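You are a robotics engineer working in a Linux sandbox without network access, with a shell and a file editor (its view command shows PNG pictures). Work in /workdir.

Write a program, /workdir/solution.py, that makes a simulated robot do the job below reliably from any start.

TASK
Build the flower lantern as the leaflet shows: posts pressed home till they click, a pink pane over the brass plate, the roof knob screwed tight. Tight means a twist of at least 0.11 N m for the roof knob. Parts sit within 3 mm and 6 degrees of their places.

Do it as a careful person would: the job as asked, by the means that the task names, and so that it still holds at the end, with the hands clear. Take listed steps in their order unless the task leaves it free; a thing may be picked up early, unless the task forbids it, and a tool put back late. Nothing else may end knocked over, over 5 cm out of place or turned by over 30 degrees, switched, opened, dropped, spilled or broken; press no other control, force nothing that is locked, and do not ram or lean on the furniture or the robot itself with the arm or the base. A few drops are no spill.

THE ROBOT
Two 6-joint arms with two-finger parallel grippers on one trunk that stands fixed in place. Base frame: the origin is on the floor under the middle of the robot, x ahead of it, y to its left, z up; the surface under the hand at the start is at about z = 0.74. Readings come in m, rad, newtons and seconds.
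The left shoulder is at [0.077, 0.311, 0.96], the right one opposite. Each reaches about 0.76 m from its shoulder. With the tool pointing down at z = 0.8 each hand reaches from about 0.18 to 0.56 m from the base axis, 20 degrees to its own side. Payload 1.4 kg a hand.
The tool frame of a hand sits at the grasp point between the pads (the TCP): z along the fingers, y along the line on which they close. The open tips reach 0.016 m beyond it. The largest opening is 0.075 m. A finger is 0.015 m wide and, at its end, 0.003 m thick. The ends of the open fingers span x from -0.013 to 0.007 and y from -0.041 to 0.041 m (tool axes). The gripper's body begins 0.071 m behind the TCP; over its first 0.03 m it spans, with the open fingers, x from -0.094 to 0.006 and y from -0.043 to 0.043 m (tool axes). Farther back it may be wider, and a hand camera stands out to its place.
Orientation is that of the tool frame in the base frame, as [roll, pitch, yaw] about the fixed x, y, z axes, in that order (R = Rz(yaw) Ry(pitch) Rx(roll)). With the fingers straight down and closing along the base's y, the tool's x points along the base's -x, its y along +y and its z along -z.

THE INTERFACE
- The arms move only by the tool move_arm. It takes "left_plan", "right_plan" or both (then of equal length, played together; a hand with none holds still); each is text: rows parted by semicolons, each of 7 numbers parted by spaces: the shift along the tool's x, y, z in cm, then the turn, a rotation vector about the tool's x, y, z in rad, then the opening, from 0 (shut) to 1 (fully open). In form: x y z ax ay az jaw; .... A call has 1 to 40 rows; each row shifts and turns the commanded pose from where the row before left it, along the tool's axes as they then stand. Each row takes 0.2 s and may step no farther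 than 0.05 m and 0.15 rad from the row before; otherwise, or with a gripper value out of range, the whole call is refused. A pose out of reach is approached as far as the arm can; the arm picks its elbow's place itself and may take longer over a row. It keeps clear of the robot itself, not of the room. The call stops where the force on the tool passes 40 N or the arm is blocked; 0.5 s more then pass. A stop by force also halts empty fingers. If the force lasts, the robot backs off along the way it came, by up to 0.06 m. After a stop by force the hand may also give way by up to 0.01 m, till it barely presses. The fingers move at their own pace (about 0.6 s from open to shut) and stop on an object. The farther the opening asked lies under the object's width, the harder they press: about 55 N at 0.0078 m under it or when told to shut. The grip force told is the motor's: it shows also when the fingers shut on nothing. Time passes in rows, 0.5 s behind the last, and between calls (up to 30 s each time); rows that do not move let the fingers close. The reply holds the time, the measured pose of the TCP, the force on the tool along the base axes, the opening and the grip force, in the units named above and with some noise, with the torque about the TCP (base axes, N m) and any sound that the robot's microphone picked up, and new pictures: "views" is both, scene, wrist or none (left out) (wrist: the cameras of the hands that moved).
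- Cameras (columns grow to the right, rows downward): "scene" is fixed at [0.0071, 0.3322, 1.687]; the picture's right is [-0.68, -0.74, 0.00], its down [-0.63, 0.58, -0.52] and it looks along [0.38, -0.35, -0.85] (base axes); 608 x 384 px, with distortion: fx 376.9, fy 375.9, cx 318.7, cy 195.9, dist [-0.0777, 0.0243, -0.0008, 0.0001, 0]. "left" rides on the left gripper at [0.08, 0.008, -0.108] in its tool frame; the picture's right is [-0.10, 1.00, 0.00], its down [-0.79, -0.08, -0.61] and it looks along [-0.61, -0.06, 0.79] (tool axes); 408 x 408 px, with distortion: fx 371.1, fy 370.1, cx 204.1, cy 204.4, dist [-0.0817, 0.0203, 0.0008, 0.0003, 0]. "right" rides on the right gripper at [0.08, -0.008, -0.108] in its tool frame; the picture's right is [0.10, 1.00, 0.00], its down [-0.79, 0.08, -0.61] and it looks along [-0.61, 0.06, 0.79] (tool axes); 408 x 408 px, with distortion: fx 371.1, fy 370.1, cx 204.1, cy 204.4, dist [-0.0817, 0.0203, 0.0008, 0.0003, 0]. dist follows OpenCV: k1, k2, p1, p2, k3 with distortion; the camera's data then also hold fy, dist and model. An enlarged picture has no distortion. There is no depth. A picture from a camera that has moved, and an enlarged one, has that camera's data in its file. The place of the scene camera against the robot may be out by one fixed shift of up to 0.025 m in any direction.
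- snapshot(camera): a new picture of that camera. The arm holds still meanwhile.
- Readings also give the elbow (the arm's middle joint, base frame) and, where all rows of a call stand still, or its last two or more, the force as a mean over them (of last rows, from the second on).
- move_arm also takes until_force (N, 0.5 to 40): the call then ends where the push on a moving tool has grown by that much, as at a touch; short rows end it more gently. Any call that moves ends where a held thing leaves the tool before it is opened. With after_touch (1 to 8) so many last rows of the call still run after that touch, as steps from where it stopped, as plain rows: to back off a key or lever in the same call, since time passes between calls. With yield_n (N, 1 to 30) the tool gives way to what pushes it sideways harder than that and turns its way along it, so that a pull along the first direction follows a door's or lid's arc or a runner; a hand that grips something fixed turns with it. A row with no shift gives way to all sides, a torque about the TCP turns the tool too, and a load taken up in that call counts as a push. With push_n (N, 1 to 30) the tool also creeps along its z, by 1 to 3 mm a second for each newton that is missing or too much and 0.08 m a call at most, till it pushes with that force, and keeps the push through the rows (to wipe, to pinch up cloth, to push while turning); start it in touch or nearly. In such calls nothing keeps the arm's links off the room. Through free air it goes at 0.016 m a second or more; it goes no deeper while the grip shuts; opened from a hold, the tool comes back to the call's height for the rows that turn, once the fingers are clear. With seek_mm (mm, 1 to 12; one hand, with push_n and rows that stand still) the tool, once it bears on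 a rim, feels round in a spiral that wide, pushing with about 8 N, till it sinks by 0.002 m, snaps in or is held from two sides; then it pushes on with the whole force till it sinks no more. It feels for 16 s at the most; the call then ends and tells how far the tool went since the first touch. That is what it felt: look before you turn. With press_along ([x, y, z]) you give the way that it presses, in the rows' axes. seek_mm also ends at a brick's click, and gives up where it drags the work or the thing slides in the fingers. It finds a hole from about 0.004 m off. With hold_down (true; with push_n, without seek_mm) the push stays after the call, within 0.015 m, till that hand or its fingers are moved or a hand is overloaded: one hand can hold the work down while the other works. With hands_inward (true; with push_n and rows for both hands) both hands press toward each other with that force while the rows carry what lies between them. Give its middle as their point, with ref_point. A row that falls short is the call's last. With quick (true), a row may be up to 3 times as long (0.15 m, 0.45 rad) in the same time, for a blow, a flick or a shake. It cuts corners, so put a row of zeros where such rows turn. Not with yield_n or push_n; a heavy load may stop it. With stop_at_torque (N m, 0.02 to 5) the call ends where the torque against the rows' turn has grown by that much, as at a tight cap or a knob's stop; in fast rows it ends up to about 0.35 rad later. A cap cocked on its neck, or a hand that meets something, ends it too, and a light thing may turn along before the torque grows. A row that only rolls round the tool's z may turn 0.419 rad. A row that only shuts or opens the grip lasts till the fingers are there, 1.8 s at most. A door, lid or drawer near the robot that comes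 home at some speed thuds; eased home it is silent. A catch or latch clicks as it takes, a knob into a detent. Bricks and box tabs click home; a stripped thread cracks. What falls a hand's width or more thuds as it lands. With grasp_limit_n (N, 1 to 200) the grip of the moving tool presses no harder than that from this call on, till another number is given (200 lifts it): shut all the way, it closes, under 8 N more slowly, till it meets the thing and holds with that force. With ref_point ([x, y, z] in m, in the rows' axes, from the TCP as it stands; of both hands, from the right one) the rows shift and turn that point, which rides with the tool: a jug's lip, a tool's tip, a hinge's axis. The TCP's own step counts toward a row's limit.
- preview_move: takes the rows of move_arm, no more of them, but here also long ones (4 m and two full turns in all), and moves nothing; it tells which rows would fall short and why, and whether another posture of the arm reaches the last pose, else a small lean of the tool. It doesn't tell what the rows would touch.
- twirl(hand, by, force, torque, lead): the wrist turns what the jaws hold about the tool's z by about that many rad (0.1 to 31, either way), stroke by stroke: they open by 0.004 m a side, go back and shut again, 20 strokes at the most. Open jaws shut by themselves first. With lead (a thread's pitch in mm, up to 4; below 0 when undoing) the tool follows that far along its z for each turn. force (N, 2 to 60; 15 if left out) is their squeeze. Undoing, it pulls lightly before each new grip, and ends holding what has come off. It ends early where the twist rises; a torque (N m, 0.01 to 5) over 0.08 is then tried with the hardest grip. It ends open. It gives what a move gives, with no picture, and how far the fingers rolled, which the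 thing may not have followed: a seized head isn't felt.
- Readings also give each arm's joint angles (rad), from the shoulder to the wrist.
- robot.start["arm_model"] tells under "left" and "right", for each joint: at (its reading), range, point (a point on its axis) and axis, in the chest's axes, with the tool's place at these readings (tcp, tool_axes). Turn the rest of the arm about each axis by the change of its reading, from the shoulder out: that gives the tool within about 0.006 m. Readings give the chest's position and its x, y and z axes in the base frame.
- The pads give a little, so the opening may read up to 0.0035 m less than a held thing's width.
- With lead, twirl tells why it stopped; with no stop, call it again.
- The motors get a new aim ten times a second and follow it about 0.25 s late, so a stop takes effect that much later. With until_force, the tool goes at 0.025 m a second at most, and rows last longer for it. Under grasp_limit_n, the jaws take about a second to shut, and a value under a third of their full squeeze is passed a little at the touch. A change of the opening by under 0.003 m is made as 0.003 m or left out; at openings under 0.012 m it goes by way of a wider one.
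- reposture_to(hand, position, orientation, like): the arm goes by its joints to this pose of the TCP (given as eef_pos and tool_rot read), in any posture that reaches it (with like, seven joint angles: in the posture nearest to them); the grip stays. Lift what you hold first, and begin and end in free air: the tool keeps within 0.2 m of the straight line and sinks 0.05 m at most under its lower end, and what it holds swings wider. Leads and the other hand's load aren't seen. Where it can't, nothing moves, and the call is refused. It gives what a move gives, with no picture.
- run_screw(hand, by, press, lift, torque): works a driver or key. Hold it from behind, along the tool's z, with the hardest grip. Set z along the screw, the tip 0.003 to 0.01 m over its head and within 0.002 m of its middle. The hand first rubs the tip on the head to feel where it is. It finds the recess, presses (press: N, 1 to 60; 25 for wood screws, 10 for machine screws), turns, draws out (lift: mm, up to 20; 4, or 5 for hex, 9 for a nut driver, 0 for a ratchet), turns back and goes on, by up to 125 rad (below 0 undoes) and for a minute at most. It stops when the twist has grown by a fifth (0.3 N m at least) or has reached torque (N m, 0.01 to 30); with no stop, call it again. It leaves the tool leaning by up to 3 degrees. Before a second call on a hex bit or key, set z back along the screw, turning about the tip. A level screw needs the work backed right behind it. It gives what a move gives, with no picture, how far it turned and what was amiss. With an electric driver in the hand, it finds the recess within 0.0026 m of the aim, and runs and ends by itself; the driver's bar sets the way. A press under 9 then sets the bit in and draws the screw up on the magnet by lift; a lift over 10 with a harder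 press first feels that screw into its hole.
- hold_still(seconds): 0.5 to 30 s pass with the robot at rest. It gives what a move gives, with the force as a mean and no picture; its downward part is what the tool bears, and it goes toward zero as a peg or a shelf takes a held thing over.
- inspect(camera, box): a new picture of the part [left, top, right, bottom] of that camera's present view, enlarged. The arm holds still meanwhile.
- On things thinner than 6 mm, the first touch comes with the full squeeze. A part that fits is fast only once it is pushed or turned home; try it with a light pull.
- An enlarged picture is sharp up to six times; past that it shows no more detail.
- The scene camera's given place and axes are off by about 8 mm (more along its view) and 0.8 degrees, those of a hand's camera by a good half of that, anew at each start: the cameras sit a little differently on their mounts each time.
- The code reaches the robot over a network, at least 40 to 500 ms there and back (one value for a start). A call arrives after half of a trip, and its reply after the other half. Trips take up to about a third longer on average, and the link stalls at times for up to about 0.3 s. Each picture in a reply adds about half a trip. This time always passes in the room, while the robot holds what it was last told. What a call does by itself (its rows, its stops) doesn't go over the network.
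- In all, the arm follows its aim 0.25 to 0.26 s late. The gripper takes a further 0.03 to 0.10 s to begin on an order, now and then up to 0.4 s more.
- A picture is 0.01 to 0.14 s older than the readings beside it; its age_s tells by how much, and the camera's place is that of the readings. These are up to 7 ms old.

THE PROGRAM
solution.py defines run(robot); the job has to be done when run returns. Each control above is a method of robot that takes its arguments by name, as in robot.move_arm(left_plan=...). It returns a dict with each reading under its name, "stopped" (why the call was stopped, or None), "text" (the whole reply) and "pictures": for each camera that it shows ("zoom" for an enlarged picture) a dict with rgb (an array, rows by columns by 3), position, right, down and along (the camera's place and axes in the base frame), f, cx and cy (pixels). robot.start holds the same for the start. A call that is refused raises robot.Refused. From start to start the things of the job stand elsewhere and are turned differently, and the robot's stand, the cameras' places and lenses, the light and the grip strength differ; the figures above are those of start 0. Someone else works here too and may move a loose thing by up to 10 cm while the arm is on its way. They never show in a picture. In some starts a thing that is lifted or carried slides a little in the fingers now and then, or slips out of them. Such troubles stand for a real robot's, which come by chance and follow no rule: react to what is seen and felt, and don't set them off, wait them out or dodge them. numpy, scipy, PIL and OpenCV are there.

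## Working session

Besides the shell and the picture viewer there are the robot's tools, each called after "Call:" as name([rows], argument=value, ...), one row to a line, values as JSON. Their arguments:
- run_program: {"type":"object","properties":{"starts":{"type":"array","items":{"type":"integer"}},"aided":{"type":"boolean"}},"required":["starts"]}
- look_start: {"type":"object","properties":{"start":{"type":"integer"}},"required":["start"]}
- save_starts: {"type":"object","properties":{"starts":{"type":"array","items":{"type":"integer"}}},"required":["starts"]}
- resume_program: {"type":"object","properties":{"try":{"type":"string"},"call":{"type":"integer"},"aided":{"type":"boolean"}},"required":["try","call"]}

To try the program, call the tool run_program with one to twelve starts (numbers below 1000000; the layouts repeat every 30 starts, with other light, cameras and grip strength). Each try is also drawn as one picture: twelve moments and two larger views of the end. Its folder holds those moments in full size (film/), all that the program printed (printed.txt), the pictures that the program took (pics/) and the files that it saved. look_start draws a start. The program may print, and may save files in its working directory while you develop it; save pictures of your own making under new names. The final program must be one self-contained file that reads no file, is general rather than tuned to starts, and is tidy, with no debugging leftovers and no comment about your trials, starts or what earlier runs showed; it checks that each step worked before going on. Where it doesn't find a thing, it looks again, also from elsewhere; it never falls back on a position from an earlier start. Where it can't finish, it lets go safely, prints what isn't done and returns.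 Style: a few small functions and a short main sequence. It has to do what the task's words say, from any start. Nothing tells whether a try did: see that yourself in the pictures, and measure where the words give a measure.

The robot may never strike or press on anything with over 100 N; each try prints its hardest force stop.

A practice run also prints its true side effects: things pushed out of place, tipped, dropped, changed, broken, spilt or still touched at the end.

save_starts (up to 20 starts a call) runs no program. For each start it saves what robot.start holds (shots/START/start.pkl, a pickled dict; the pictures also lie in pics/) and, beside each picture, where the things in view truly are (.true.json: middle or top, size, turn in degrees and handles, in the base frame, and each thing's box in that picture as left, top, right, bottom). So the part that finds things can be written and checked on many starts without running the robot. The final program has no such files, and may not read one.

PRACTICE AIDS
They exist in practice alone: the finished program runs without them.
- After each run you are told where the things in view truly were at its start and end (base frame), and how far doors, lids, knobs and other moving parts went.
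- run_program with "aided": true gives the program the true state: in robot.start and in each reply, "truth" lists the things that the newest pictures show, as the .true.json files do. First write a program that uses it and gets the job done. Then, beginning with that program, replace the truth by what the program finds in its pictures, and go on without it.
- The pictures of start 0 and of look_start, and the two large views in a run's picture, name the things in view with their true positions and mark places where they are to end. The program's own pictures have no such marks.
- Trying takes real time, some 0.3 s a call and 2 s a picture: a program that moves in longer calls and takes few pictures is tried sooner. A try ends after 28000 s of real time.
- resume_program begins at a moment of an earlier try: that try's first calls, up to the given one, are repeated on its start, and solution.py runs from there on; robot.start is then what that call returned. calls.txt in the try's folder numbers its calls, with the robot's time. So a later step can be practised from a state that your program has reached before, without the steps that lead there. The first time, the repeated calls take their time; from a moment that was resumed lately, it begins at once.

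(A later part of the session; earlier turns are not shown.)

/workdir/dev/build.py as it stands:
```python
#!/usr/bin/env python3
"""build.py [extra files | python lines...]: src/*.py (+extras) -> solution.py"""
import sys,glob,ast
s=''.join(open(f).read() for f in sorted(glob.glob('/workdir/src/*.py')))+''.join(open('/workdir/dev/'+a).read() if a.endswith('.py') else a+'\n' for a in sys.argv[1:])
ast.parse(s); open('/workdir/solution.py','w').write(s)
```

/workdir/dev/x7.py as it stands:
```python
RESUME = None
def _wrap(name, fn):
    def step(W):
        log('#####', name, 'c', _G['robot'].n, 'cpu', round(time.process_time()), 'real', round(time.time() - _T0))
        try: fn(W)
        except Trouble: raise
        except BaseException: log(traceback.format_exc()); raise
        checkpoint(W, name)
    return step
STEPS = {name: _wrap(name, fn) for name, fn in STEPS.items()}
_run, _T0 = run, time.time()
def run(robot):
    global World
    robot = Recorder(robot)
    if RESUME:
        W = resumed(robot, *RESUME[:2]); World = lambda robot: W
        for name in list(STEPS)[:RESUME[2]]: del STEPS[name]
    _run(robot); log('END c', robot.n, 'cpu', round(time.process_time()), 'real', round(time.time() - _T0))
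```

```bash
cd /workdir; cat src/a_geom.py src/g_arm.py src/h_parts.py; cat dev/tr.py
```

```text
import math
from contextlib import suppress
from functools import cache
from itertools import zip_longest

import cv2
import numpy as np
from scipy.linalg import block_diag
from scipy.ndimage import gaussian_filter1d
from scipy.spatial import ConvexHull
from scipy.spatial.transform import Rotation

MM, DEG, GAMMA = 0.001, np.pi / 180, 2.2
EX, EY, EZ = np.eye(3)


class Trouble(Exception):
    """A step did not work. The parts given with the reason may not be where they were thought to be."""

    def __init__(self, reason, *parts):
        super().__init__(reason)
        self.parts = parts


class NoWay(Trouble):
    """No arm can make a move."""


# ---------------------------------------------------------------- geometry

def turn(vector):
    return cv2.Rodrigues(np.array(vector, float))[0]


def turn_vector(R):
    return Rotation.from_matrix(R[:3, :3]).as_rotvec()


def pose(position=(0, 0, 0), R=np.eye(3)):
    T = np.eye(4)
    T[:3, :3], T[:3, 3] = R, position
    return T


def upright(x, y, z=0.0, yaw=0.0):
    return pose([x, y, z], turn(yaw * EZ))


def inv(T):
    return pose(-T[:3, :3].T @ T[:3, 3], T[:3, :3].T)


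def apply(T, points):
    return np.asarray(points, float) @ T[:3, :3].T + T[:3, 3]


def moved(T, shift):
    return pose(T[:3, 3] + shift, T[:3, :3])


def nudge(step):
    """The pose of a small step: three shifts, then a rotation vector."""
    return pose(step[:3], turn(step[3:]))


def step_of(T):
    return np.r_[T[:3, 3], turn_vector(T)]


def unit(v):
    return v / np.maximum(np.linalg.norm(v, axis=-1, keepdims=True), 1e-12)


def spread(shift_mm, turn_deg):
    return np.r_[np.broadcast_to(shift_mm, 3) * MM, np.broadcast_to(turn_deg, 3) * DEG]


def yaw_of(T):
    return np.arctan2(T[1, 0] - T[0, 1], T[0, 0] + T[1, 1])


def lean_of(T):
    return np.arccos(np.clip(T[2, 2], -1, 1))


def wrap(angle, period):
    return (angle + period / 2) % period - period / 2


def camera_pose(picture):
    axes = np.c_[picture["right"], picture["down"], picture["along"]]
    return pose(picture["position"], Rotation.from_matrix(axes).as_matrix())


class Arm(Thing):
    """One arm. As a thing it is the hand, at its best known pose on the board."""

    def __init__(self, robot, side):
        super().__init__(None, np.eye(4), name=side)
        self.robot, self.side, self.sign = robot, side, 1 if side == "left" else -1
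        self.joints = Chain(robot.start, side)
        self.calibration = Calibration(self.joints, upright(-0.47, 0, -0.748))
        self.angles, self.jaw, self.held = np.array(robot.start[side + "_joint angles"])[JOINTS], OPEN, None
        self.home, self.located, self.barred = hand_pose([0.25, self.sign * 0.42, 0.99], 0, 0), False, []
        self.read(robot.start)
        self.mount = inv(self.reading) @ camera_pose(robot.start["pictures"][side])

    def read(self, reply):
        side, angles = self.side, np.array(reply[self.side + "_joint angles"])[JOINTS]
        self.calibration.travelled(angles - self.angles)
        self.reply, self.angles = reply, angles
        self.reading = pose(reply[side + "_eef_pos"], Rotation.from_euler("xyz", reply[side + "_tool_rot"]).as_matrix())
        self.force, self.opening = np.array(reply[side + "_wrist_force"]), reply[side + "_opening"]
        self.shape = hand_shape(self.opening)
        self.local = self.calibration.predict(self.angles, self.reading)
        self.errors = self.calibration.errors(self.angles, self.calibration.state)

    def posture(self, T):
        """The joints' readings for a pose of the hand on the board, and how far the arm falls short of it."""
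        return self.joints.solve(inv(self.calibration.robot_on_board) @ T, self.errors)

    @property
    def shoulder(self):
        return apply(self.calibration.robot_on_board, self.joints.points[0])

    def reading_for(self, T):
        """What the motors have to read for the hand to be truly at that pose."""
        reading = self.reading @ inv(self.local) @ T
        return reading @ inv(self.calibration.predict(self.posture(T)[0], reading)) @ T

    def rows(self, start, end, stride=0.03, swing=0.11):
        shift, rotation = end[:3, 3] - start[:3, 3], turn_vector(inv(start) @ end)
        n = int(np.ceil(max(np.linalg.norm(shift) / stride, np.linalg.norm(rotation) / swing, 1e-3)))
        return [np.r_[100 * shift / n @ start[:3, :3] @ turn(rotation * i / n), rotation / n, self.jaw / OPEN]
                for i in range(n)]

    def still(self, count=1):
        return [np.r_[np.zeros(6), self.jaw / OPEN]] * count

    def send(self, rows, **options):
        """Plays the rows; returns why they were stopped, if they were."""
        for first in range(0, len(rows), 40):
            plan = "; ".join(" ".join(f"{value:.5f}" for value in row) for row in rows[first:first + 40])
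            self.read(self.robot.move_arm(**{self.side + "_plan": plan}, **options))
            if self.held and any(sound in str(self.reply.get("heard")) for sound in ("snap", "click")):
                self.held.clicked = True
            if self.held and self.jaw == 0 and self.dropped():
                raise Trouble(f"the {self.held.name} slipped out of the fingers", self.forget())
            if self.reply["stopped"]:
                break
        return self.reply["stopped"]

    def dropped(self):
        return "left the tool" in (self.reply["stopped"] or "") or self.opening < self.held.width - 8 * MM

    def forget(self):
        """Leaves the held part where it is, and returns it."""
        part, self.held = self.held, None
        part.hand_to(None)
        return part

    def go_by_readings(self, *readings, stride=0.03, **options):
        legs = zip((self.reading, *readings), readings)
        return self.send([row for leg in legs for row in self.rows(*leg, stride)] + self.still(), **options)

    def go(self, *goals, **options):
        stopped = self.go_by_readings(*map(self.reading_for, goals), **options)
        if "out of reach" in self.reply["text"] and math.dist(self.T[:3, 3], goals[-1][:3, 3]) > 15 * MM:
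            self.barred.append(goals[-1])
            raise Trouble(f"the {self.side} arm fell short")
        return stopped

    def steer(self, goal, points=np.zeros((1, 3)), within=0.4 * MM):
        """Small corrections till the readings put the hand at the goal, as judged at points that ride with it."""
        for slack in np.linspace(1, 2, 9):
            off = apply(self.T, points) - apply(goal, points)
            miss = step_of(inv(self.T) @ goal)
            if (np.abs(off) < slack * within * np.array([1, 1, 2.5])).all() and np.linalg.norm(miss[3:]) < slack * DEG:
                return
            self.go_by_readings(self.reading @ nudge(0.7 * miss))

    def grip(self, opening, **options):
        self.jaw = min(opening, OPEN)
        return self.send(self.still(), **options)

    def picture(self):
        return self.robot.snapshot(camera=self.side)["pictures"][self.side]

    def view(self):
        return View(self.picture(), self.mount, self)

    def close_views(self, view, points, half=68):
        """Enlarged pictures round those of the points that the view shows."""
        pixels = view.project(points)
        middles = np.clip(pixels[view.inside(pixels, 0)], half, view.size - half).astype(int)
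        boxes = [[int(edge) for edge in (*(middle - half), *(middle + half))] for middle in middles]
        return [View(self.robot.inspect(camera=self.side, box=box)["pictures"]["zoom"], self.mount, self) for box in boxes]

    def doubt(self):
        return self.calibration.covariance(self.angles, self.reading)

    def learn(self, fit):
        self.calibration.learn(self.angles, self.reading, self.local, fit.doubt(self))

    def fit_mount(self, picture):
        """Finds how the camera sits on the hand from the outline of the open fingers; tells whether it did."""
        dimmed, fingers, tried = {**picture, "rgb": np.clip(picture["rgb"], 25, 80)}, Thing(finger_outline(), np.eye(4)), []
        for ahead in (0, -8, 8, -16, 16, -24, 24):
            view = View(dimmed, self.mount @ pose(ahead * MM * EZ))
            fit = Fit({view: spread(4, 0.4)}).refine([view], [fingers], (32, 12, 4, 2))
            tried.append((fit.share(fingers), view.local))
        share, mount = max(tried, key=lambda entry: entry[0])
        self.mount = mount if share > 0.7 else self.mount
        return share > 0.7


# ---------------------------------------------------------------- the parts

# Tints, as weights of the logarithms of red, green and blue.
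BROWN, WHITE, PINK, BRASS = np.array([[1, -1.5, 0.5], [0, 0, 0.4], [1, -1, 0], [0, 1, -1]])
TILTS = (10, 0, 20, 30, -10, 40, -20, 50, -30, 60, 70)


def hold(tilt, height, x=0, y=0, yaw=0, reach=7):
    """The hand's pose on a part, with the fingertips reaching beyond a point of it (mm and degrees)."""
    return hand_pose(np.array([x, y, height]) * MM, yaw * DEG, tilt * DEG) @ pose((reach - 16) * MM * EZ)


def holds(places, tilts=TILTS):
    """Holds at each tilt and place: how low on the part the fingertips come, then x, y and yaw."""
    return [hold(tilt, lowest + 7 * (np.cos(tilt * DEG) + abs(np.sin(tilt * DEG))), *place)
            for tilt in tilts for lowest, *place in places]


def tipping_holds(height):
    """Holds with which a part can be laid down or stood up."""
    return [hold(tilt, height, reach=reach) for reach in (8, 4)
            for tilt in (-40, 50, -50, 40, -130, 140, -140, 130, -80, 100, -170)]


class Part(Thing):
    """A part of the kit. It looks the same after each of `turns` equal turns about its upright.

    Its body is `width` wide between the fingers and `height` high; its `foot` points go into its seat first (mm).
    `tips` maps the angles at which it can rest tipped over to how much better it must fit them than upright.
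    """

    def __init__(self, name, shape, turns, width, height, holds, tipping=(), tips=(), foot=((0, 0, 0),), local=None,
                 tint=None):
        super().__init__(shape, local, name=name)
        self.turns, self.width, self.centre, self.foot = turns, width * MM, height / 2 * MM * EZ, np.array(foot) * MM
        self.holds, self.tipping, self.tips, self.tint = holds, list(tipping), dict(tips), tint
        self.clicked = self.fitted = self.found_again = False
        self.origin = self.seat = Seat(local)

    def turned(self, T):
        return [T @ upright(0, 0, 0, 2 * np.pi * k / self.turns) for k in range(self.turns)]

    def nearest_turn(self, T, like=None):
        """Of the poses that look like T, the one that is turned most like the part, or like another pose."""
        yaw = yaw_of(inv(T) @ (self.T if like is None else like))
        return T @ upright(0, 0, 0, yaw if self.turns > 4 else yaw - wrap(yaw, 2 * np.pi / self.turns))

    def tipped(self, degrees):
        """Its pose when it is tipped over by that much, resting on a level with its middle over the origin."""
        T = pose(R=turn(degrees * DEG * EY))
        return moved(T, -np.r_[apply(T, self.centre)[:2], apply(T, self.shape.middle)[:, 2].min()])

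    def doubt(self, shift, lean, twist):
        """The covariance of its pose if it may have shifted along the board's axes, leant and turned (mm, degrees)."""
        idle = self.turns > 4 and abs(self.T[2, 2]) > 0.8
        J = block_diag(*[self.T[:3, :3].T] * 2) * spread(shift, [lean, lean, 0.01 if idle else twist])
        return J @ J.T

    def nearby(self):
        """Guesses for its pose, if it may have shifted a little."""
        shifts = np.r_[[[0, 0]], 3.5 * ROUND[::6], 8 * ROUND[::4]] * MM
        return [(moved(self.local, [x, y, 0]), self.doubt([3, 3, 0.5], 1.5, 3), 12, 4 * np.hypot(x, y)) for x, y in shifts]

    def hand_to(self, holder):
        self.local, self.holder = inv(holder.T) @ self.T if holder else self.T, holder


class Seat(Thing):
    """A part's place, on another part or on the board, into which it goes down by `depth` (mm).

    The hand should come to it turned by `swing` from the way that its arm points, and reach `play` (mm) beyond it.
    """

    def __init__(self, local, holder=None, depth=0, swing=0, play=0):
        super().__init__(None, local, holder)
        self.depth, self.swing, self.play = depth * MM, swing, play * MM


def kit():
    posts = [Part("post", post_shape(), 4, 20, 110, holds([[56], [42], [72]]), tipping_holds(64), {90: 0.05},
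                  local=upright(0.06, 0.15 + 0.06 * k)) for k in range(4)]
    panes = [Part("pane", pane_shape(), 2, 3, 98, holds([[70, -8], [58, -18], [78], [82, 10]]),
                  foot=[[38, 0, 0], [-38, 0, 0]], local=upright(0.043, -0.15 - 0.06 * k)) for k in range(4)]
    base = Part("base", base_shape(), 1, 56, 24, holds([[25.5, 0, 0, yaw] for yaw in (0, 30, -30, 60, -60)]), local=np.eye(4))
    cup = Part("cup", cup_shape(), 24, 44, 20, holds([[8]]), tipping_holds(10), {90: 0.15, 180: 0.25})
    candle = Part("candle", candle_shape(), 24, 36, 44, holds([[21]]), tipping_holds(30), {90: 0.05}, tint=WHITE)
    frame = Part("frame", frame_shape(), 4, 29, 11, holds([[2, 0, 46.4], [2, 0, -46.4]]), foot=[[45, 45, 0], [45, -45, 0]])
    roof = Part("roof", roof_shape(), 4, 28, 62, holds([[44, 0, 0, yaw] for yaw in (0, 30, -30)]))
    knob = Part("knob", knob_shape(), 24, 28, 28, holds([[10]]), tipping_holds(18), {90: 0.15, 180: 0.06}, tint=BROWN)
    return posts, panes, [base, cup, candle, frame, roof, knob]


def on_mat(points):
    return (np.abs(np.asarray(points)[..., :2] - MAT_MIDDLE) < MAT_HALF).all(-1)
traced('next_move', lambda o, W, p, g, *a: log('  chose', o[0].side, '' if o[2] is g else 'REST', 'tilt', f1(tilt_of(o[1])), f1(o[1][:3, 3] / MM), 'headings', f1([heading(p.T @ o[1]) / DEG, heading(o[3] @ o[1]) / DEG])))
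traced('put_in', lambda o, W, p, s, *a, **k: log('  FINAL', p.name, seat_err(p, s)), lambda W, p, *a, **k: (checkpoint(W, p.name), log('==', p.name, 'c', _G['robot'].n, 't', _G['robot'].last['time_s'])))
traced('align', lambda o, W, arm, s, h: log('  aligned', seat_err(arm.held, s), f1(arm.force)))
def _pd(o, arm, force, s, **k):
    if arm.held and _G.get('seat'): log('  pushed', force, seat_err(arm.held, _G['seat']), f1(arm.force))
traced('push_down', _pd)
traced('carry', None, lambda W, p, seat, *a, **k: _G.update(seat=seat))
traced('set_down', None, lambda W, arm, seat, *a, **k: _G.update(seat=seat))
traced('enter', lambda o, W, arm, s, *a: log('  entered', seat_err(arm.held, s), f1(arm.force)))
traced('sink', lambda o, W, arm, s: log('  sunk', seat_err(arm.held, s), f1(arm.force)))
traced('pick', lambda o, W, arm, p, g, r: log('  picked', o, arm.opening, sd(inv(g) @ inv(p.local))))
traced('press_home', None, lambda W, p, seat: (_G.update(seat=seat), checkpoint(W, 'press')))
def _fh(W, arm, view): _G['fh'] = arm.held.local
def _fh2(o, W, arm, view):
    d = step_of(inv(_G['fh']) @ arm.held.local) / spread(1, 1)
    if np.abs(d).max() > .6: log('  SHIFTED', f1(d))
traced('follow_hold', _fh2, _fh)
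traced('locate', lambda o, W, views, p, seats: log('  located', p.name, f'lead {o[0]:.2f} {o[1]:.2f}', len(views), 'on', getattr(p.holder, 'name', None), f1(apply(p.T, p.centre) / MM), 'lean', f1(lean_of(p.T) / DEG), 'yaw', f1(yaw_of(p.T) / DEG)))
traced('showing', lambda o, W, v, t, p, *a: log('  showing', p.name, f'{o:.2f}'))
traced('recover', None, lambda W, ps: ps and (checkpoint(W, 'recover'), log('  FIND', [p.name for p in ps], 'c', _G['robot'].n)))
traced('set_aside', None, lambda W, p, *a, **k: (checkpoint(W, p.name), log('== aside', p.name, 'c', _G['robot'].n)))
def print(*a, _print=print, **k): _print(*a, **k); log('  SAID', *a, 'c', _G['robot'].n)
traced('regrip', lambda o, W, arm, k, s: log('  gap', f1(o / MM), 'roof', f1(yaw_of(W.roof.local) / DEG), 'base', sd(W.base.T)))
traced('roll', lambda o, arm, k, a, *r, **kw: kw and log('  rolled', f1(a / DEG), o, arm.reply[arm.side + '_moment'], f1(arm.force)))
```

```bash
cd /workdir/dev; ./build.py dbg.py tr.py x7.py; wc -l ../solution.py; python3 -c "import sys; sys.path.insert(0,'/workdir'); import os; os.chdir('/tmp'); import solution"; cat sm lg
```

```text
1991 ../solution.py
#!/bin/bash
# sm RUN: short story of a run
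/workdir/dev/lg $1 . 5000 220 | grep '####\|located\|FIND\|SAID\|END\|FINAL\|  c[0-9]\|chose\|Trouble\|NoWay\|Error' | sed 's/; the commanded pose.*//; s/ move_arm//; s/ on None//; s/approached as far as the arm can//' | awk '/chose/{printf "[%s%s%s]",substr($2,1,1),$3=="REST"?"*":"",$3=="REST"?$5:$4; next} /FINAL/{printf " %s;",substr($2,1,4); next} /heard: snap/{printf "(snap)"; next} /####/{printf "\n#%s c%s ",$2,$(NF-4); next} {printf "\n%s",substr($0,1,150)}'; echo
#!/bin/bash
# lg RUN [from-pattern] [n lines]
f=$(ls -d /workdir/runs/$1*)/log.txt
sed -n "/${2:-.}/,\$p" $f | grep -v '^ *[~^]\|^  File\|^    [a-z][a-z_]*[( ]' | sed 's/-0\.0\b/0/g; s/\b0\.0\b/0/g; s/\b0\./\./g' | cut -c1-${4:-170} | head -${3:-80}
```

Call:
run_program(starts=[100,87], aided=true)

```text
start 100: the program crashed; ended at 0 s after 0 calls; force stops 0; side effects: none; picture: runs/041_start100/film.png
truly, at the start (base frame, m): candle cup middle [0.288, -0.077, 0.758], turned -70.0 degrees; flower pane middle [0.486, -0.252, 0.797], turned 0.0 degrees; flower pane middle [0.486, -0.312, 0.797], turned 0.0 degrees; flower pane middle [0.486, -0.432, 0.797], turned 0.0 degrees; flower pane middle [0.486, -0.372, 0.797], turned 0.0 degrees; top frame middle [0.304, 0.139, 0.753], turned 91.0 degrees; lantern roof middle [0.323, -0.273, 0.783], turned 143.0 degrees; lantern post middle [0.503, 0.23, 0.807], turned -90.0 degrees; lantern post middle [0.503, 0.17, 0.807], turned -90.0 degrees; lantern post middle [0.503, 0.11, 0.807], turned -90.0 degrees; lantern post middle [0.503, 0.05, 0.807], turned -90.0 degrees; roof knob middle [0.593, -0.188, 0.754], turned 170.0 degrees
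truly, at the end (base frame, m): candle cup middle [0.288, -0.077, 0.758], turned -70.0 degrees; flower pane middle [0.486, -0.252, 0.797], turned 0.0 degrees; flower pane middle [0.486, -0.312, 0.797], turned 0.0 degrees; flower pane middle [0.486, -0.432, 0.797], turned 0.0 degrees; flower pane middle [0.486, -0.372, 0.797], turned 0.0 degrees; top frame middle [0.304, 0.139, 0.753], turned 91.0 degrees; lantern roof middle [0.323, -0.273, 0.783], turned 143.0 degrees; lantern post middle [0.503, 0.23, 0.807], turned -90.0 degrees; lantern post middle [0.503, 0.17, 0.807], turned -90.0 degrees; lantern post middle [0.503, 0.11, 0.807], turned -90.0 degrees; lantern post middle [0.503, 0.05, 0.807], turned -90.0 degrees; roof knob middle [0.593, -0.188, 0.754], turned 170.0 degrees
log)
                 ~~~~~^^^^^^^^^^^^^^^
  File "solution.py", line 1971, in print
    def print(*a, _print=print, **k): _print(*a, **k); log('  SAID', *a, 'c', _G['robot'].n)
                                                       ~~~^^^^^^^^^^^^^^^^^^^^^^^^^^^^^^^^^^
  File "solution.py", line 1855, in log
    def log(*a): print(*a, file=_log)
                 ~~~~~^^^^^^^^^^^^^^^
  File "solution.py", line 1971, in print
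    def print(*a, _print=print, **k): _print(*a, **k); log('  SAID', *a, 'c', _G['robot'].n)
                                                       ~~~^^^^^^^^^^^^^^^^^^^^^^^^^^^^^^^^^^
  File "solution.py", line 1855, in log
    def log(*a): print(*a, file=_log)
                 ~~~~~^^^^^^^^^^^^^^^
  File "solution.py", line 1971, in print
    def print(*a, _print=print, **k): _print(*a, **k); log('  SAID', *a, 'c', _G['robot'].n)
                                                       ~~~^^^^^^^^^^^^^^^^^^^^^^^^^^^^^^^^^^
  File "solution.py", line 1855, in log
    def log(*a): print(*a, file=_log)
                 ~~~~~^^^^^^^^^^^^^^^
  File "solution.py", line 1971, in print
    def print(*a, _print=print, **k): _print(*a, **k); log('  SAID', *a, 'c', _G['robot'].n)
                                                       ~~~^^^^^^^^^^^^^^^^^^^^^^^^^^^^^^^^^^
  File "solution.py", line 1855, in log
    def log(*a): print(*a, file=_log)
                 ~~~~~^^^^^^^^^^^^^^^
  File "solution.py", line 1971, in print
    def print(*a, _print=print, **k): _print(*a, **k); log('  SAID', *a, 'c', _G['robot'].n)
                                                       ~~~^^^^^^^^^^^^^^^^^^^^^^^^^^^^^^^^^^
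  File "solution.py", line 1855, in log
    def log(*a): print(*a, file=_log)
                 ~~~~~^^^^^^^^^^^^^^^
  File "solution.py", line 1971, in print
    def print(*a, _print=print, **k): _print(*a, **k); log('  SAID', *a, 'c', _G['robot'].n)
                                                       ~~~^^^^^^^^^^^^^^^^^^^^^^^^^^^^^^^^^^
  File "solution.py", line 1855, in log
    def log(*a): print(*a, file=_log)
                 ~~~~~^^^^^^^^^^^^^^^
  File "solution.py", line 1971, in print
    def print(*a, _print=print, **k): _print(*a, **k); log('  SAID', *a, 'c', _G['robot'].n)
                                                       ~~~^^^^^^^^^^^^^^^^^^^^^^^^^^^^^^^^^^
  File "solution.py", line 1855, in log
    def log(*a): print(*a, file=_log)
                 ~~~~~^^^^^^^^^^^^^^^
RecursionError: maximum recursion depth exceeded

start 87: the program crashed; ended at 0 s after 0 calls; force stops 0; side effects: none; picture: runs/041_start87/film.png
truly, at the start (base frame, m): candle cup middle [0.556, -0.117, 0.756], turned -57.0 degrees; battery candle middle [0.378, 0.122, 0.778], turned 176.0 degrees; flower pane middle [0.486, -0.252, 0.797], turned 0.0 degrees; flower pane middle [0.486, -0.312, 0.797], turned 0.0 degrees; flower pane middle [0.486, -0.432, 0.797], turned 0.0 degrees; flower pane middle [0.486, -0.372, 0.797], turned 0.0 degrees; top frame middle [0.393, 0.264, 0.753], turned 110.0 degrees; lantern roof middle [0.318, -0.276, 0.783], turned 29.0 degrees; lantern post middle [0.503, 0.23, 0.807], turned -90.0 degrees; lantern post middle [0.503, 0.17, 0.807], turned -90.0 degrees; lantern post middle [0.503, 0.11, 0.807], turned -90.0 degrees; lantern post middle [0.503, 0.05, 0.807], turned -90.0 degrees; roof knob middle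 [0.454, -0.212, 0.762], turned -123.0 degrees; work board middle [0.398, -0.1, 0.753], turned -90.0 degrees; lantern base middle [0.443, -0.1, 0.763], turned -90.0 degrees; lantern leaflet middle [0.73, -0.004, 0.873], turned -94.0 degrees
truly, at the end (base frame, m): candle cup middle [0.556, -0.117, 0.756], turned -57.0 degrees; battery candle middle [0.378, 0.122, 0.778], turned 176.0 degrees; flower pane middle [0.486, -0.252, 0.797], turned 0.0 degrees; flower pane middle [0.486, -0.312, 0.797], turned 0.0 degrees; flower pane middle [0.486, -0.432, 0.797], turned 0.0 degrees; flower pane middle [0.486, -0.372, 0.797], turned 0.0 degrees; top frame middle [0.393, 0.264, 0.753], turned 110.0 degrees; lantern roof middle [0.318, -0.276, 0.783], turned 29.0 degrees; lantern post middle [0.503, 0.23, 0.807], turned -90.0 degrees; lantern post middle [0.503, 0.17, 0.807], turned -90.0 degrees; lantern post middle [0.503, 0.11, 0.807], turned -90.0 degrees; lantern post middle [0.503, 0.05, 0.807], turned -90.0 degrees; roof knob middle [0.454, -0.212, 0.762], turned -123.0 degrees; work board middle [0.398, -0.1, 0.753], turned -90.0 degrees; lantern base middle [0.443, -0.1, 0.763], turned -90.0 degrees; lantern leaflet middle [0.73, -0.004, 0.873], turned -94.0 degrees
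log)
                 ~~~~~^^^^^^^^^^^^^^^
  File "solution.py", line 1971, in print
    def print(*a, _print=print, **k): _print(*a, **k); log('  SAID', *a, 'c', _G['robot'].n)
                                                       ~~~^^^^^^^^^^^^^^^^^^^^^^^^^^^^^^^^^^
  File "solution.py", line 1855, in log
    def log(*a): print(*a, file=_log)
                 ~~~~~^^^^^^^^^^^^^^^
  File "solution.py", line 1971, in print
    def print(*a, _print=print, **k): _print(*a, **k); log('  SAID', *a, 'c', _G['robot'].n)
                                                       ~~~^^^^^^^^^^^^^^^^^^^^^^^^^^^^^^^^^^
  File "solution.py", line 1855, in log
    def log(*a): print(*a, file=_log)
                 ~~~~~^^^^^^^^^^^^^^^
  File "solution.py", line 1971, in print
    def print(*a, _print=print, **k): _print(*a, **k); log('  SAID', *a, 'c', _G['robot'].n)
                                                       ~~~^^^^^^^^^^^^^^^^^^^^^^^^^^^^^^^^^^
  File "solution.py", line 1855, in log
    def log(*a): print(*a, file=_log)
                 ~~~~~^^^^^^^^^^^^^^^
  File "solution.py", line 1971, in print
    def print(*a, _print=print, **k): _print(*a, **k); log('  SAID', *a, 'c', _G['robot'].n)
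                                                       ~~~^^^^^^^^^^^^^^^^^^^^^^^^^^^^^^^^^^
  File "solution.py", line 1855, in log
    def log(*a): print(*a, file=_log)
                 ~~~~~^^^^^^^^^^^^^^^
  File "solution.py", line 1971, in print
    def print(*a, _print=print, **k): _print(*a, **k); log('  SAID', *a, 'c', _G['robot'].n)
                                                       ~~~^^^^^^^^^^^^^^^^^^^^^^^^^^^^^^^^^^
  File "solution.py", line 1855, in log
    def log(*a): print(*a, file=_log)
                 ~~~~~^^^^^^^^^^^^^^^
  File "solution.py", line 1971, in print
    def print(*a, _print=print, **k): _print(*a, **k); log('  SAID', *a, 'c', _G['robot'].n)
                                                       ~~~^^^^^^^^^^^^^^^^^^^^^^^^^^^^^^^^^^
  File "solution.py", line 1855, in log
    def log(*a): print(*a, file=_log)
                 ~~~~~^^^^^^^^^^^^^^^
  File "solution.py", line 1971, in print
    def print(*a, _print=print, **k): _print(*a, **k); log('  SAID', *a, 'c', _G['robot'].n)
                                                       ~~~^^^^^^^^^^^^^^^^^^^^^^^^^^^^^^^^^^
  File "solution.py", line 1855, in log
    def log(*a): print(*a, file=_log)
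                 ~~~~~^^^^^^^^^^^^^^^
RecursionError: maximum recursion depth exceeded
```

```bash
cd /workdir/dev; sed -i "s/^def log(\*a): print(\*a, file=_log)/def log(*a): _log.write(' '.join(map(str, a)) + '\\\\n')/" dbg.py; grep -n "^def log" dbg.py; ./build.py dbg.py tr.py x7.py
```

```text
7:def log(*a): _log.write(' '.join(map(str, a)) + '\n')
```

Call:
run_program(starts=[100,87], aided=true)

```text
start 100: the program ran to its end; ended at 1233 s after 710 calls; force stops 0; side effects: none; picture: runs/042_start100/film.png
truly, at the start (base frame, m): candle cup middle [0.288, -0.077, 0.758], turned -70.0 degrees; flower pane middle [0.486, -0.252, 0.797], turned 0.0 degrees; flower pane middle [0.486, -0.312, 0.797], turned 0.0 degrees; flower pane middle [0.486, -0.432, 0.797], turned 0.0 degrees; flower pane middle [0.486, -0.372, 0.797], turned 0.0 degrees; top frame middle [0.304, 0.139, 0.753], turned 91.0 degrees; lantern roof middle [0.323, -0.273, 0.783], turned 143.0 degrees; lantern post middle [0.503, 0.23, 0.807], turned -90.0 degrees; lantern post middle [0.503, 0.17, 0.807], turned -90.0 degrees; lantern post middle [0.503, 0.11, 0.807], turned -90.0 degrees; lantern post middle [0.503, 0.05, 0.807], turned -90.0 degrees; roof knob middle [0.593, -0.188, 0.754], turned 170.0 degrees
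truly, at the end (base frame, m): battery candle middle [0.32, -0.075, 0.806], turned 120.0 degrees; flower pane middle [0.364, -0.076, 0.821], turned 89.0 degrees; flower pane middle [0.318, -0.119, 0.821], turned -1.0 degrees; flower pane middle [0.274, -0.074, 0.821], turned 89.0 degrees; top frame middle [0.319, -0.075, 0.878], turned 89.0 degrees; lantern roof middle [0.319, -0.075, 0.911], turned 177.0 degrees; lantern post middle [0.274, -0.029, 0.821], turned 179.0 degrees; lantern post middle [0.273, -0.119, 0.821], turned -180.0 degrees; lantern post middle [0.364, -0.03, 0.821], turned 179.0 degrees; lantern post middle [0.363, -0.12, 0.821], turned 179.0 degrees; roof knob middle [0.319, -0.075, 0.952], turned 150.0 degrees; work board middle [0.398, -0.1, 0.753], turned -90.0 degrees; lantern base middle [0.319, -0.075, 0.763], turned -91.0 degrees
Trying again, as the pane is not where it was.
The lantern is built.

start 87: the program ran to its end; ended at 1067 s after 659 calls; force stops 0; side effects: none; picture: runs/042_start87/film.png
truly, at the start (base frame, m): candle cup middle [0.556, -0.117, 0.756], turned -57.0 degrees; battery candle middle [0.378, 0.122, 0.778], turned 176.0 degrees; flower pane middle [0.486, -0.252, 0.797], turned 0.0 degrees; flower pane middle [0.486, -0.312, 0.797], turned 0.0 degrees; flower pane middle [0.486, -0.432, 0.797], turned 0.0 degrees; flower pane middle [0.486, -0.372, 0.797], turned 0.0 degrees; top frame middle [0.393, 0.264, 0.753], turned 110.0 degrees; lantern roof middle [0.318, -0.276, 0.783], turned 29.0 degrees; lantern post middle [0.503, 0.23, 0.807], turned -90.0 degrees; lantern post middle [0.503, 0.17, 0.807], turned -90.0 degrees; lantern post middle [0.503, 0.11, 0.807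], turned -90.0 degrees; lantern post middle [0.503, 0.05, 0.807], turned -90.0 degrees; roof knob middle [0.454, -0.212, 0.762], turned -123.0 degrees; work board middle [0.398, -0.1, 0.753], turned -90.0 degrees; lantern base middle [0.443, -0.1, 0.763], turned -90.0 degrees; lantern leaflet middle [0.73, -0.004, 0.873], turned -94.0 degrees
truly, at the end (base frame, m): battery candle middle [0.32, -0.071, 0.806], turned 163.0 degrees; flower pane middle [0.365, -0.069, 0.821], turned 94.0 degrees; flower pane middle [0.316, -0.026, 0.821], turned 3.0 degrees; flower pane middle [0.321, -0.116, 0.821], turned 3.0 degrees; flower pane middle [0.275, -0.075, 0.821], turned 94.0 degrees; top frame middle [0.319, -0.071, 0.878], turned 92.0 degrees; lantern roof middle [0.319, -0.071, 0.911], turned 2.0 degrees; lantern post middle [0.272, -0.029, 0.821], turned -176.0 degrees; lantern post middle [0.277, -0.119, 0.821], turned -177.0 degrees; lantern post middle [0.362, -0.024, 0.821], turned -176.0 degrees; lantern post middle [0.367, -0.114, 0.821], turned -177.0 degrees; roof knob middle [0.319, -0.071, 0.952], turned -91.0 degrees; work board middle [0.398, -0.1, 0.753], turned -90.0 degrees; lantern base middle [0.32, -0.071, 0.763], turned -87.0 degrees
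The lantern is built.
```

```bash
cd /workdir/dev; ./sm 042_start100; ./sm 042_start87
```

```text
#finding c0 
  located base lead .77 1.47 14 .1,0,11.8 lean .1 yaw 0
  located roof lead .47 1.17 14 -120.1,-172.9,31.1 lean .1 yaw -36.6
  located frame lead .86 1.56 14 -139.1,238.8,5.5 lean .7 yaw 1.1
  located candle lead .61 .80 14 -25.3,242.8,22.0 lean .7 yaw 0
  located cup lead .77 .27 14 -155.0,23.2,9.7 lean 1.5 yaw 0
  located knob lead .62 .05 14 150.2,-87.7,5.9 lean 179.2 yaw 11.5
  located knob lead .63 .12 17 149.7,-87.3,6.1 lean 179.3 yaw -25.0
#cup c43 [r10.0] cup;[l30.0] cand;
#setting c102 [r10.0] base;[r*-140.0][l*140.0][r*-40.0][r20.0]
#posts c196 [l20.0] post;[r15.0](snap)[l10.0] post;[r15.0](snap)[l10.0] post;[r15.0](snap)[l10.0] post;[r15.0](snap)
#panes c367 [r10.0]
  SAID Trying again, as the pane is not where it was. c 369
  FIND ['pane'] c 369
  located pane lead .26 1.07 3 43.0,-151.9,48.8 lean 2.6 yaw -.2
  located pane lead .34 1.06 17 43.0,-152.0,48.9 lean 2.6 yaw -.1
#panes c405 [r10.0] pane;[r10.0] pane;[r10.0] pane;[r10.0] pane;
#frame c543 [l10.0] fram;[r10.0] roof;
#knob c599 [r0]
    c698 {'stop_at_torque': .14} stopped in row 17 (right hand): the torque grew by the amount asked
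    c704 {'stop_at_torque': .21} stopped in row 8 (right hand): the torque grew by the amount asked
  SAID The lantern is built. c 708
END c 710 cpu 257 real 1460

#finding c0 
  located base lead .84 1.54 14 .1,0,11.7 lean .1 yaw 0
  located roof lead .50 1.20 14 -125.1,-175.9,31.3 lean .2 yaw 28.8
  located frame lead .62 1.49 14 -50.3,364.1,5.9 lean .4 yaw 20.3
  located candle lead .99 .69 14 -65.3,222.0,22.0 lean .5 yaw 0
  located cup lead .48 .31 14 113.9,-17.2,7.0 lean 15.7 yaw 0
  located knob lead .73 .18 14 10.9,-112.0,13.7 lean .9 yaw 0
#cup c37 [r40.0] cup;[r20.0] cand;
#setting c103 [r10.0][r10.0] base;
#posts c138 [l20.0] post;[r15.0](snap)[l10.0] post;[r15.0](snap)[l10.0] post;[r15.0](snap)[l10.0] post;[r15.0](snap)
#panes c327 [r10.0] pane;[r10.0] pane;[r10.0] pane;[r10.0] pane;
#frame c479 [l10.0] fram;[r10.0] roof;
#knob c543 [r0]
    c646 {'stop_at_torque': .14} stopped in row 16 (right hand): the torque grew by the amount asked
    c653 {'stop_at_torque': .21} stopped in row 7 (right hand): the torque grew by the amount asked
  SAID The lantern is built. c 657
END c 659 cpu 198 real 1393
```

View /workdir/runs/042_start100/film.png

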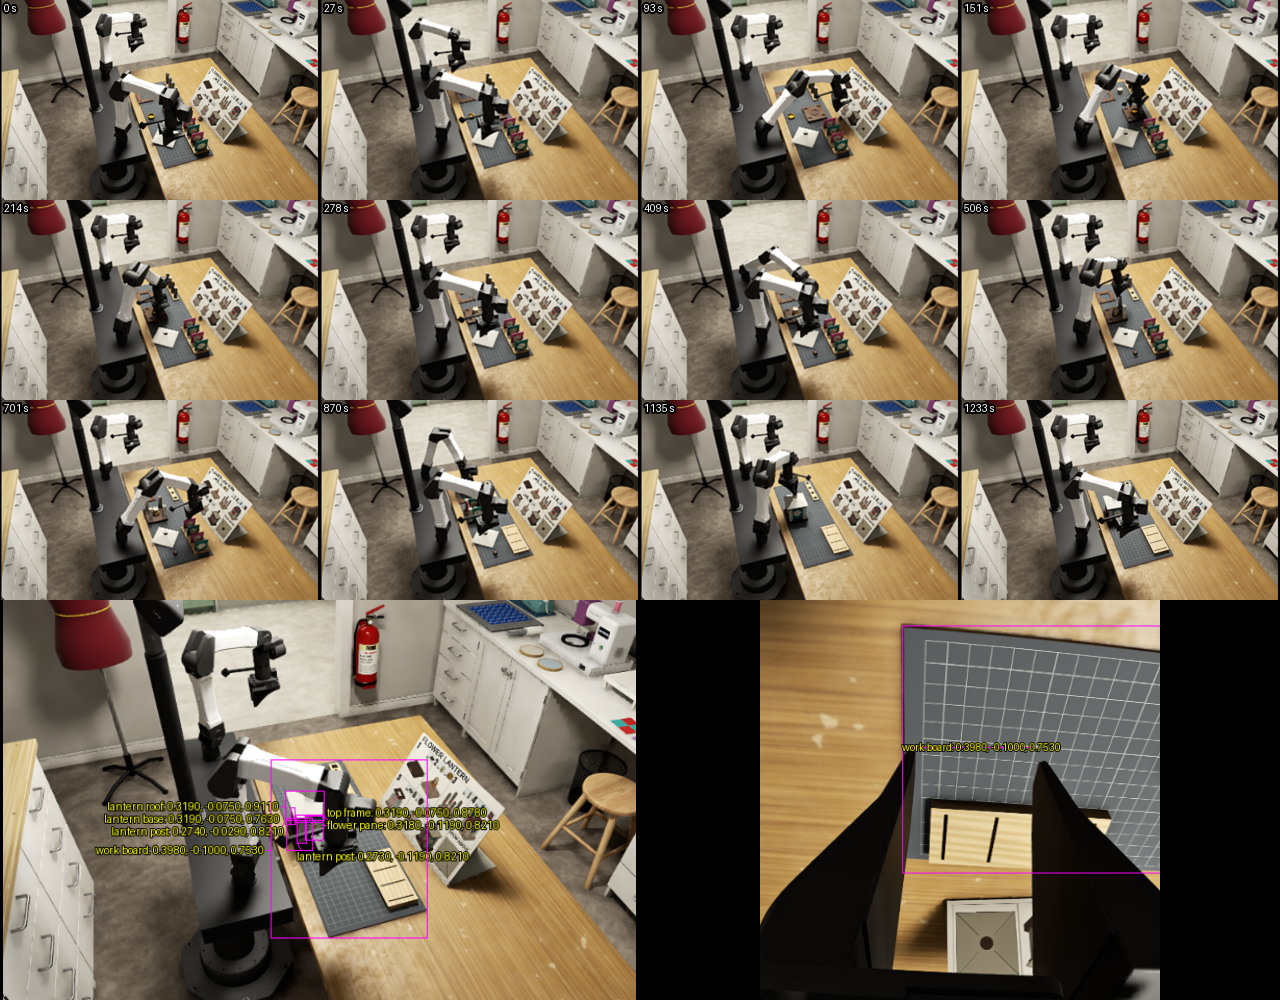

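```bash
cd /workdir/dev; ./lg 042_start100 '##### panes' 30 200; ls ../runs/042_start100/n036*; cat ../src/d_vision.py
```

```text
##### panes c 367 cpu 212 real 755
== pane c 367 t 628.2
  chose right  tilt 10.0 -9.6,0,87.0 headings 0,89.5
  n0368 pick r board 82/83  0,0,-.2,-.1,0,0
  settled pane .46 -.1,-3.3,0,.4,0,-.2
  SAID Trying again, as the pane is not where it was. c 369
  FIND ['pane'] c 369
  n0370 look_from r board 73/77  .5,-.3,.2,.1,.1,.1
  n0372 look_from r board 306/336  -.7,.2,.1,-.1,-.1,-.1
  n0374 look_from r board 131/133  .3,-.4,-.2,0,.2,0
  located pane lead .26 1.07 3 on None 43.0,-151.9,48.8 lean 2.6 yaw -.2
  n0377 look_from l board 309/316  .7,0,-.3,-.1,.1,.1
  n0379 look_from l board 278/278  -.5,.2,-.2,0,-.1,-.2
  n0381 look_from l board 246/254  -.4,-.1,.1,.1,-.1,-.1
  n0383 look_from l board 340/347  -.5,.1,-.2,0,-.1,0
  n0385 look_from l board 326/335  -.3,.1,-.1,0,-.1,.1
  n0387 look_from l board 323/336  -.3,.2,0,0,-.1,.1
  n0389 look_from l board 302/307  -.1,.7,.4,-.1,.1,-.1
  n0392 look_from r board 266/276  -.1,.4,-.4,-.1,-.1,0
  n0394 look_from r board 179/185  .2,.1,.3,0,.1,.1
  n0396 look_from r board 206/218  0,-.1,.1,0,0,.2
  n0398 look_from r board 252/268  0,-.1,-.2,0,0,.1
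  n0400 look_from r board 283/291  -.5,.2,-.1,-.1,-.1,-.1
  n0402 look_from r board 298/314  -.4,.2,0,0,-.1,-.1
  n0404 look_from r board 272/274  -.5,.1,-.1,-.1,-.1,.1
  located pane lead .34 1.06 17 on None 43.0,-152.0,48.9 lean 2.6 yaw -.1
##### panes c 405 cpu 229 real 809
== pane c 405 t 688.6
  chose right  tilt 10.0 -9.6,0,87.0 headings -.1,89.5
  n0406 pick r board 82/83  .3,-.5,.1,0,.1,.1
../runs/042_start100/n0367a.jpg
../runs/042_start100/n0368a.jpg


# ---------------------------------------------------------------- fitting shapes to pictures

def on_level(T, rays, height=0.0):
    """Where the rays of a camera at pose T meet a level plane."""
    rays = rays @ T[:3, :3].T
    return T[:3, 3] + rays * (T[2, 3] - height) / np.maximum(-rays[:, 2:], 0.05)


class View(Thing):
    """A picture and the pose of its camera, which rides on a hand."""

    def __init__(self, picture, local, holder=None):
        super().__init__(None, local, holder)
        self.hand = [Thing(holder.shape, inv(local), self)] if holder else []
        self.rgb = np.asarray(picture["rgb"], np.float32)
        self.light = self.rgb ** GAMMA
        self.focal = np.array([picture["f"], picture.get("fy", picture["f"])])
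        self.centre = np.array([picture["cx"], picture["cy"]])
        self.dist = np.array(picture.get("dist", np.zeros(5)), float)
        self.size = np.array(self.rgb.shape[1::-1])

    def pixels(self, local):
        xy = np.clip(local[..., :2] / np.maximum(local[..., 2:], 1e-3), -1.5, 1.5)
        x, y = xy[..., 0], xy[..., 1]
        k1, k2, p1, p2 = self.dist[:4]
        r2 = x * x + y * y
        radial = 1 + r2 * (k1 + r2 * k2)
        bent = [x * radial + 2 * p1 * x * y + p2 * (r2 + 2 * x * x), y * radial + 2 * p2 * x * y + p1 * (r2 + 2 * y * y)]
        return np.stack(bent, -1) * self.focal + self.centre

    def project(self, points):
        return self.pixels(apply(inv(self.T), points))

    def rays(self, pixels):
        """Directions of the pixels in the camera's axes."""
        plain = (np.asarray(pixels, float).reshape(-1, 1, 2) - self.centre) / self.focal
        xy = cv2.undistortPoints(plain, np.eye(3), self.dist).reshape(-1, 2)
        return np.c_[xy, np.ones(len(xy))]

    def inside(self, pixels, margin=3):
        return np.all((pixels > margin) & (pixels < self.size - 1 - margin), -1)

    def colours(self, pixels, image=None):
        grid = pixels.reshape(-1, pixels.shape[-2], 2).astype(np.float32)
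        values = cv2.remap(self.rgb if image is None else image, grid, None, cv2.INTER_LINEAR,
                           borderMode=cv2.BORDER_REPLICATE)
        return values.reshape(pixels.shape[:-1] + values.shape[2:])

    def heights(self, things=()):
        """Per pixel, the height at which it shows the hand, one of the things or the table."""
        columns, rows = np.meshgrid(*(np.arange(2, size, 4) for size in self.size))
        ground = on_level(self.T, self.rays(np.dstack([columns, rows])), -MAT_THICK)
        heights = relief(self.T[:3, 3], ground, [*self.hand, *things]).reshape(rows.shape)
        return cv2.resize(heights.astype(np.float32), tuple(self.size), interpolation=cv2.INTER_NEAREST)

    def tinted(self, weights):
        """Per pixel, from 0 to 1, how much more of a tint it has than its surroundings."""
        tint = np.log(cv2.blur(self.rgb, (3, 3)) + 15) @ weights
        level = np.clip(100 * (tint - np.percentile(tint, 70)), 0, 255).astype(np.uint8)
        return np.clip((level - 3.0 - cv2.medianBlur(level, 151)) / 9, 0, 1).astype(np.float32)

    def at(self, image, points, others):
        """The image's values at those of the points that are in sight."""
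        pixels = self.project(points)
        seen = self.inside(pixels) & ~hidden(self.T[:3, 3], points, [*self.hand, *others])
        return self.colours(pixels, image)[seen]

    def visible(self, thing, others):
        """Indices of the thing's edge pieces that this camera should see."""
        shape, T, eye = thing.shape, thing.T, self.T[:3, 3]
        points = apply(T, shape.middle)
        ahead = (points - eye) @ self.T[:3, 2] > 0.03
        index = np.flatnonzero(shape.facing(apply(inv(T), eye)) & ahead & self.inside(self.project(points)))
        for end in (-0.7, 0.7):
            ends = apply(T, shape.middle[index] + end * shape.half[index])
            index = index[~hidden(eye, ends, [*self.hand, *others])] if len(index) else index
        return index


class Edges:
    """The edges that a picture shows near the places where a thing's edge pieces are expected."""

    def __init__(self, view, thing, others, radius):
        index = view.visible(thing, others)
        shape = thing.shape
        a, b = (view.project(apply(thing.T, shape.middle[index] + s * shape.half[index])) for s in (-1, 1))
        long_enough = np.linalg.norm(b - a, axis=1) > 1.5
        self.view, self.thing, self.radius, self.index = view, thing, radius, index[long_enough]
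        self.points, half = shape.middle[self.index], (b - a)[long_enough] / 2
        self.ruling = shape.kind[self.index] == RULING
        self.normal = unit(half[:, ::-1] * [-1, 1])
        self.origin = view.project(apply(thing.T, self.points))
        self.weight = np.minimum(1, np.linalg.norm(half, axis=1) / 3)
        self.miss = np.full(len(self.index), np.inf)
        if len(self.index):
            self.search(half, radius)

    def search(self, half, radius):
        across = np.arange(-radius - 3, radius + 3.1, 0.5)
        along = np.linspace(-0.7, 0.7, 5)
        grid = (self.origin[:, None, None] + along[:, None, None] * half[:, None, None]
                + across[:, None] * self.normal[:, None, None])
        profile = self.view.colours(grid, self.view.light).mean(1)
        level = GAMMA * (gaussian_filter1d(profile.mean(2), 4, axis=1) + 25 ** GAMMA)
        step = np.linalg.norm(gaussian_filter1d(profile, 1.3, axis=1, order=1), axis=2)
        ridge = -5 * gaussian_filter1d(profile.mean(2), 2.2, axis=1, order=2)
        response = np.where(self.ruling[:, None], ridge, step)
        left, top, right = response[:, :-2], response[:, 1:-1], response[:, 2:]
        peak = (top > left) & (top >= right) & (np.abs(across[1:-1]) <= radius)
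        strength = np.where(peak, top / level[:, 1:-1], 0)
        place = across[1:-1] + 0.25 * (right - left) / np.maximum(2 * top - left - right, 1e-6)
        best = np.argsort(-strength, 1)[:, :4]
        self.places = np.take_along_axis(place, best, 1)
        self.sure = np.clip((np.take_along_axis(strength, best, 1) - 0.015) / 0.05, 0, 1)

    def equations(self, scale):
        """Rows, misses and weights of the pieces for a small motion of the thing in the board's frame."""
        view, world = self.view, apply(self.thing.T, self.points)
        local = apply(inv(view.T), world)
        offset = ((view.pixels(local) - self.origin) * self.normal).sum(1)
        misses = self.places - offset[:, None]
        votes = self.sure / (1 + (misses / scale) ** 2) ** 2
        pick = np.arange(len(votes)), votes.argmax(1)
        self.miss = np.where(self.sure[pick] > 0.1, misses[pick], np.inf)
        gain = self.normal * view.focal / local[:, 2:]
        push = np.c_[gain, -(gain * local[:, :2]).sum(1) / local[:, 2]] @ view.T[:3, :3].T
        return np.c_[push, np.cross(world, push)], misses[pick], votes[pick] * self.weight


class Fit:
    """Adjusts poses till things lie on the pictures' edges.

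    `free` maps each thing or camera that may move to how far it may be off: six deviations or their covariance.
    """

    def __init__(self, free, others=()):
        self.nodes, self.others, self.edges = list(free), others, []
        self.expected = [node.local.copy() for node in free]
        self.prior = block_diag(*(np.linalg.inv(doubt) if doubt.ndim > 1 else np.diag(doubt ** -2)
                                  for doubt in free.values()))

    def refine(self, views, things, radii, anchors=()):
        """Looks for the things' edges within each radius in turn; the anchors are in their places already."""
        others = list(dict.fromkeys([*things, *anchors, *self.others]))
        for radius in radii:
            found = [Edges(view, thing, others, min(radius, 3) if thing in anchors else radius)
                     for view in views for thing in [*things, *anchors]]
            self.edges = [edges for edges in found if len(edges.index)]
            for narrowing in np.geomspace(0.7, 0.2, 5):
                self.improve(narrowing)
        return self

    def undo(self):
        for node, local in zip(self.nodes, self.expected):
            node.local = local

    def improve(self, narrowing):
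        astray = np.concatenate([step_of(inv(local) @ node.local) for node, local in zip(self.nodes, self.expected)])
        H, g = self.prior, -self.prior @ astray
        for edges in self.edges:
            scale = max(0.7, narrowing * edges.radius)
            rows, misses, weights = edges.equations(scale)
            J = np.zeros((len(rows), len(g)))
            for i, node in enumerate(self.nodes):
                sign = (node in edges.thing.chain()) - (node in edges.view.chain())
                R, p = node.T[:3, :3], node.T[:3, 3]
                J[:, 6 * i:6 * i + 6] = sign * np.c_[rows[:, :3] @ R, (rows[:, 3:] - np.cross(p, rows[:, :3])) @ R]
            weights = weights / max(1.0, scale) ** 2
            H, g = H + J.T @ (weights[:, None] * J), g + J.T @ (weights * misses)
        self.covariance = np.linalg.inv(H)
        for node, step in zip(self.nodes, (self.covariance @ g).reshape(-1, 6)):
            node.local = node.local @ nudge(step)

    def doubt(self, node):
        i = 6 * self.nodes.index(node)
        return self.covariance[i:i + 6, i:i + 6]

    def support(self, *things):
        """How many of the things' pieces lie on an edge, and how many were looked for."""
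        hits = [np.abs(edges.miss) < 1 for edges in self.edges if edges.thing in things]
        return sum(int(hit.sum()) for hit in hits), sum(len(hit) for hit in hits)

    def share(self, *things):
        hits, sought = self.support(*things)
        return hits / (sought + 3)
```

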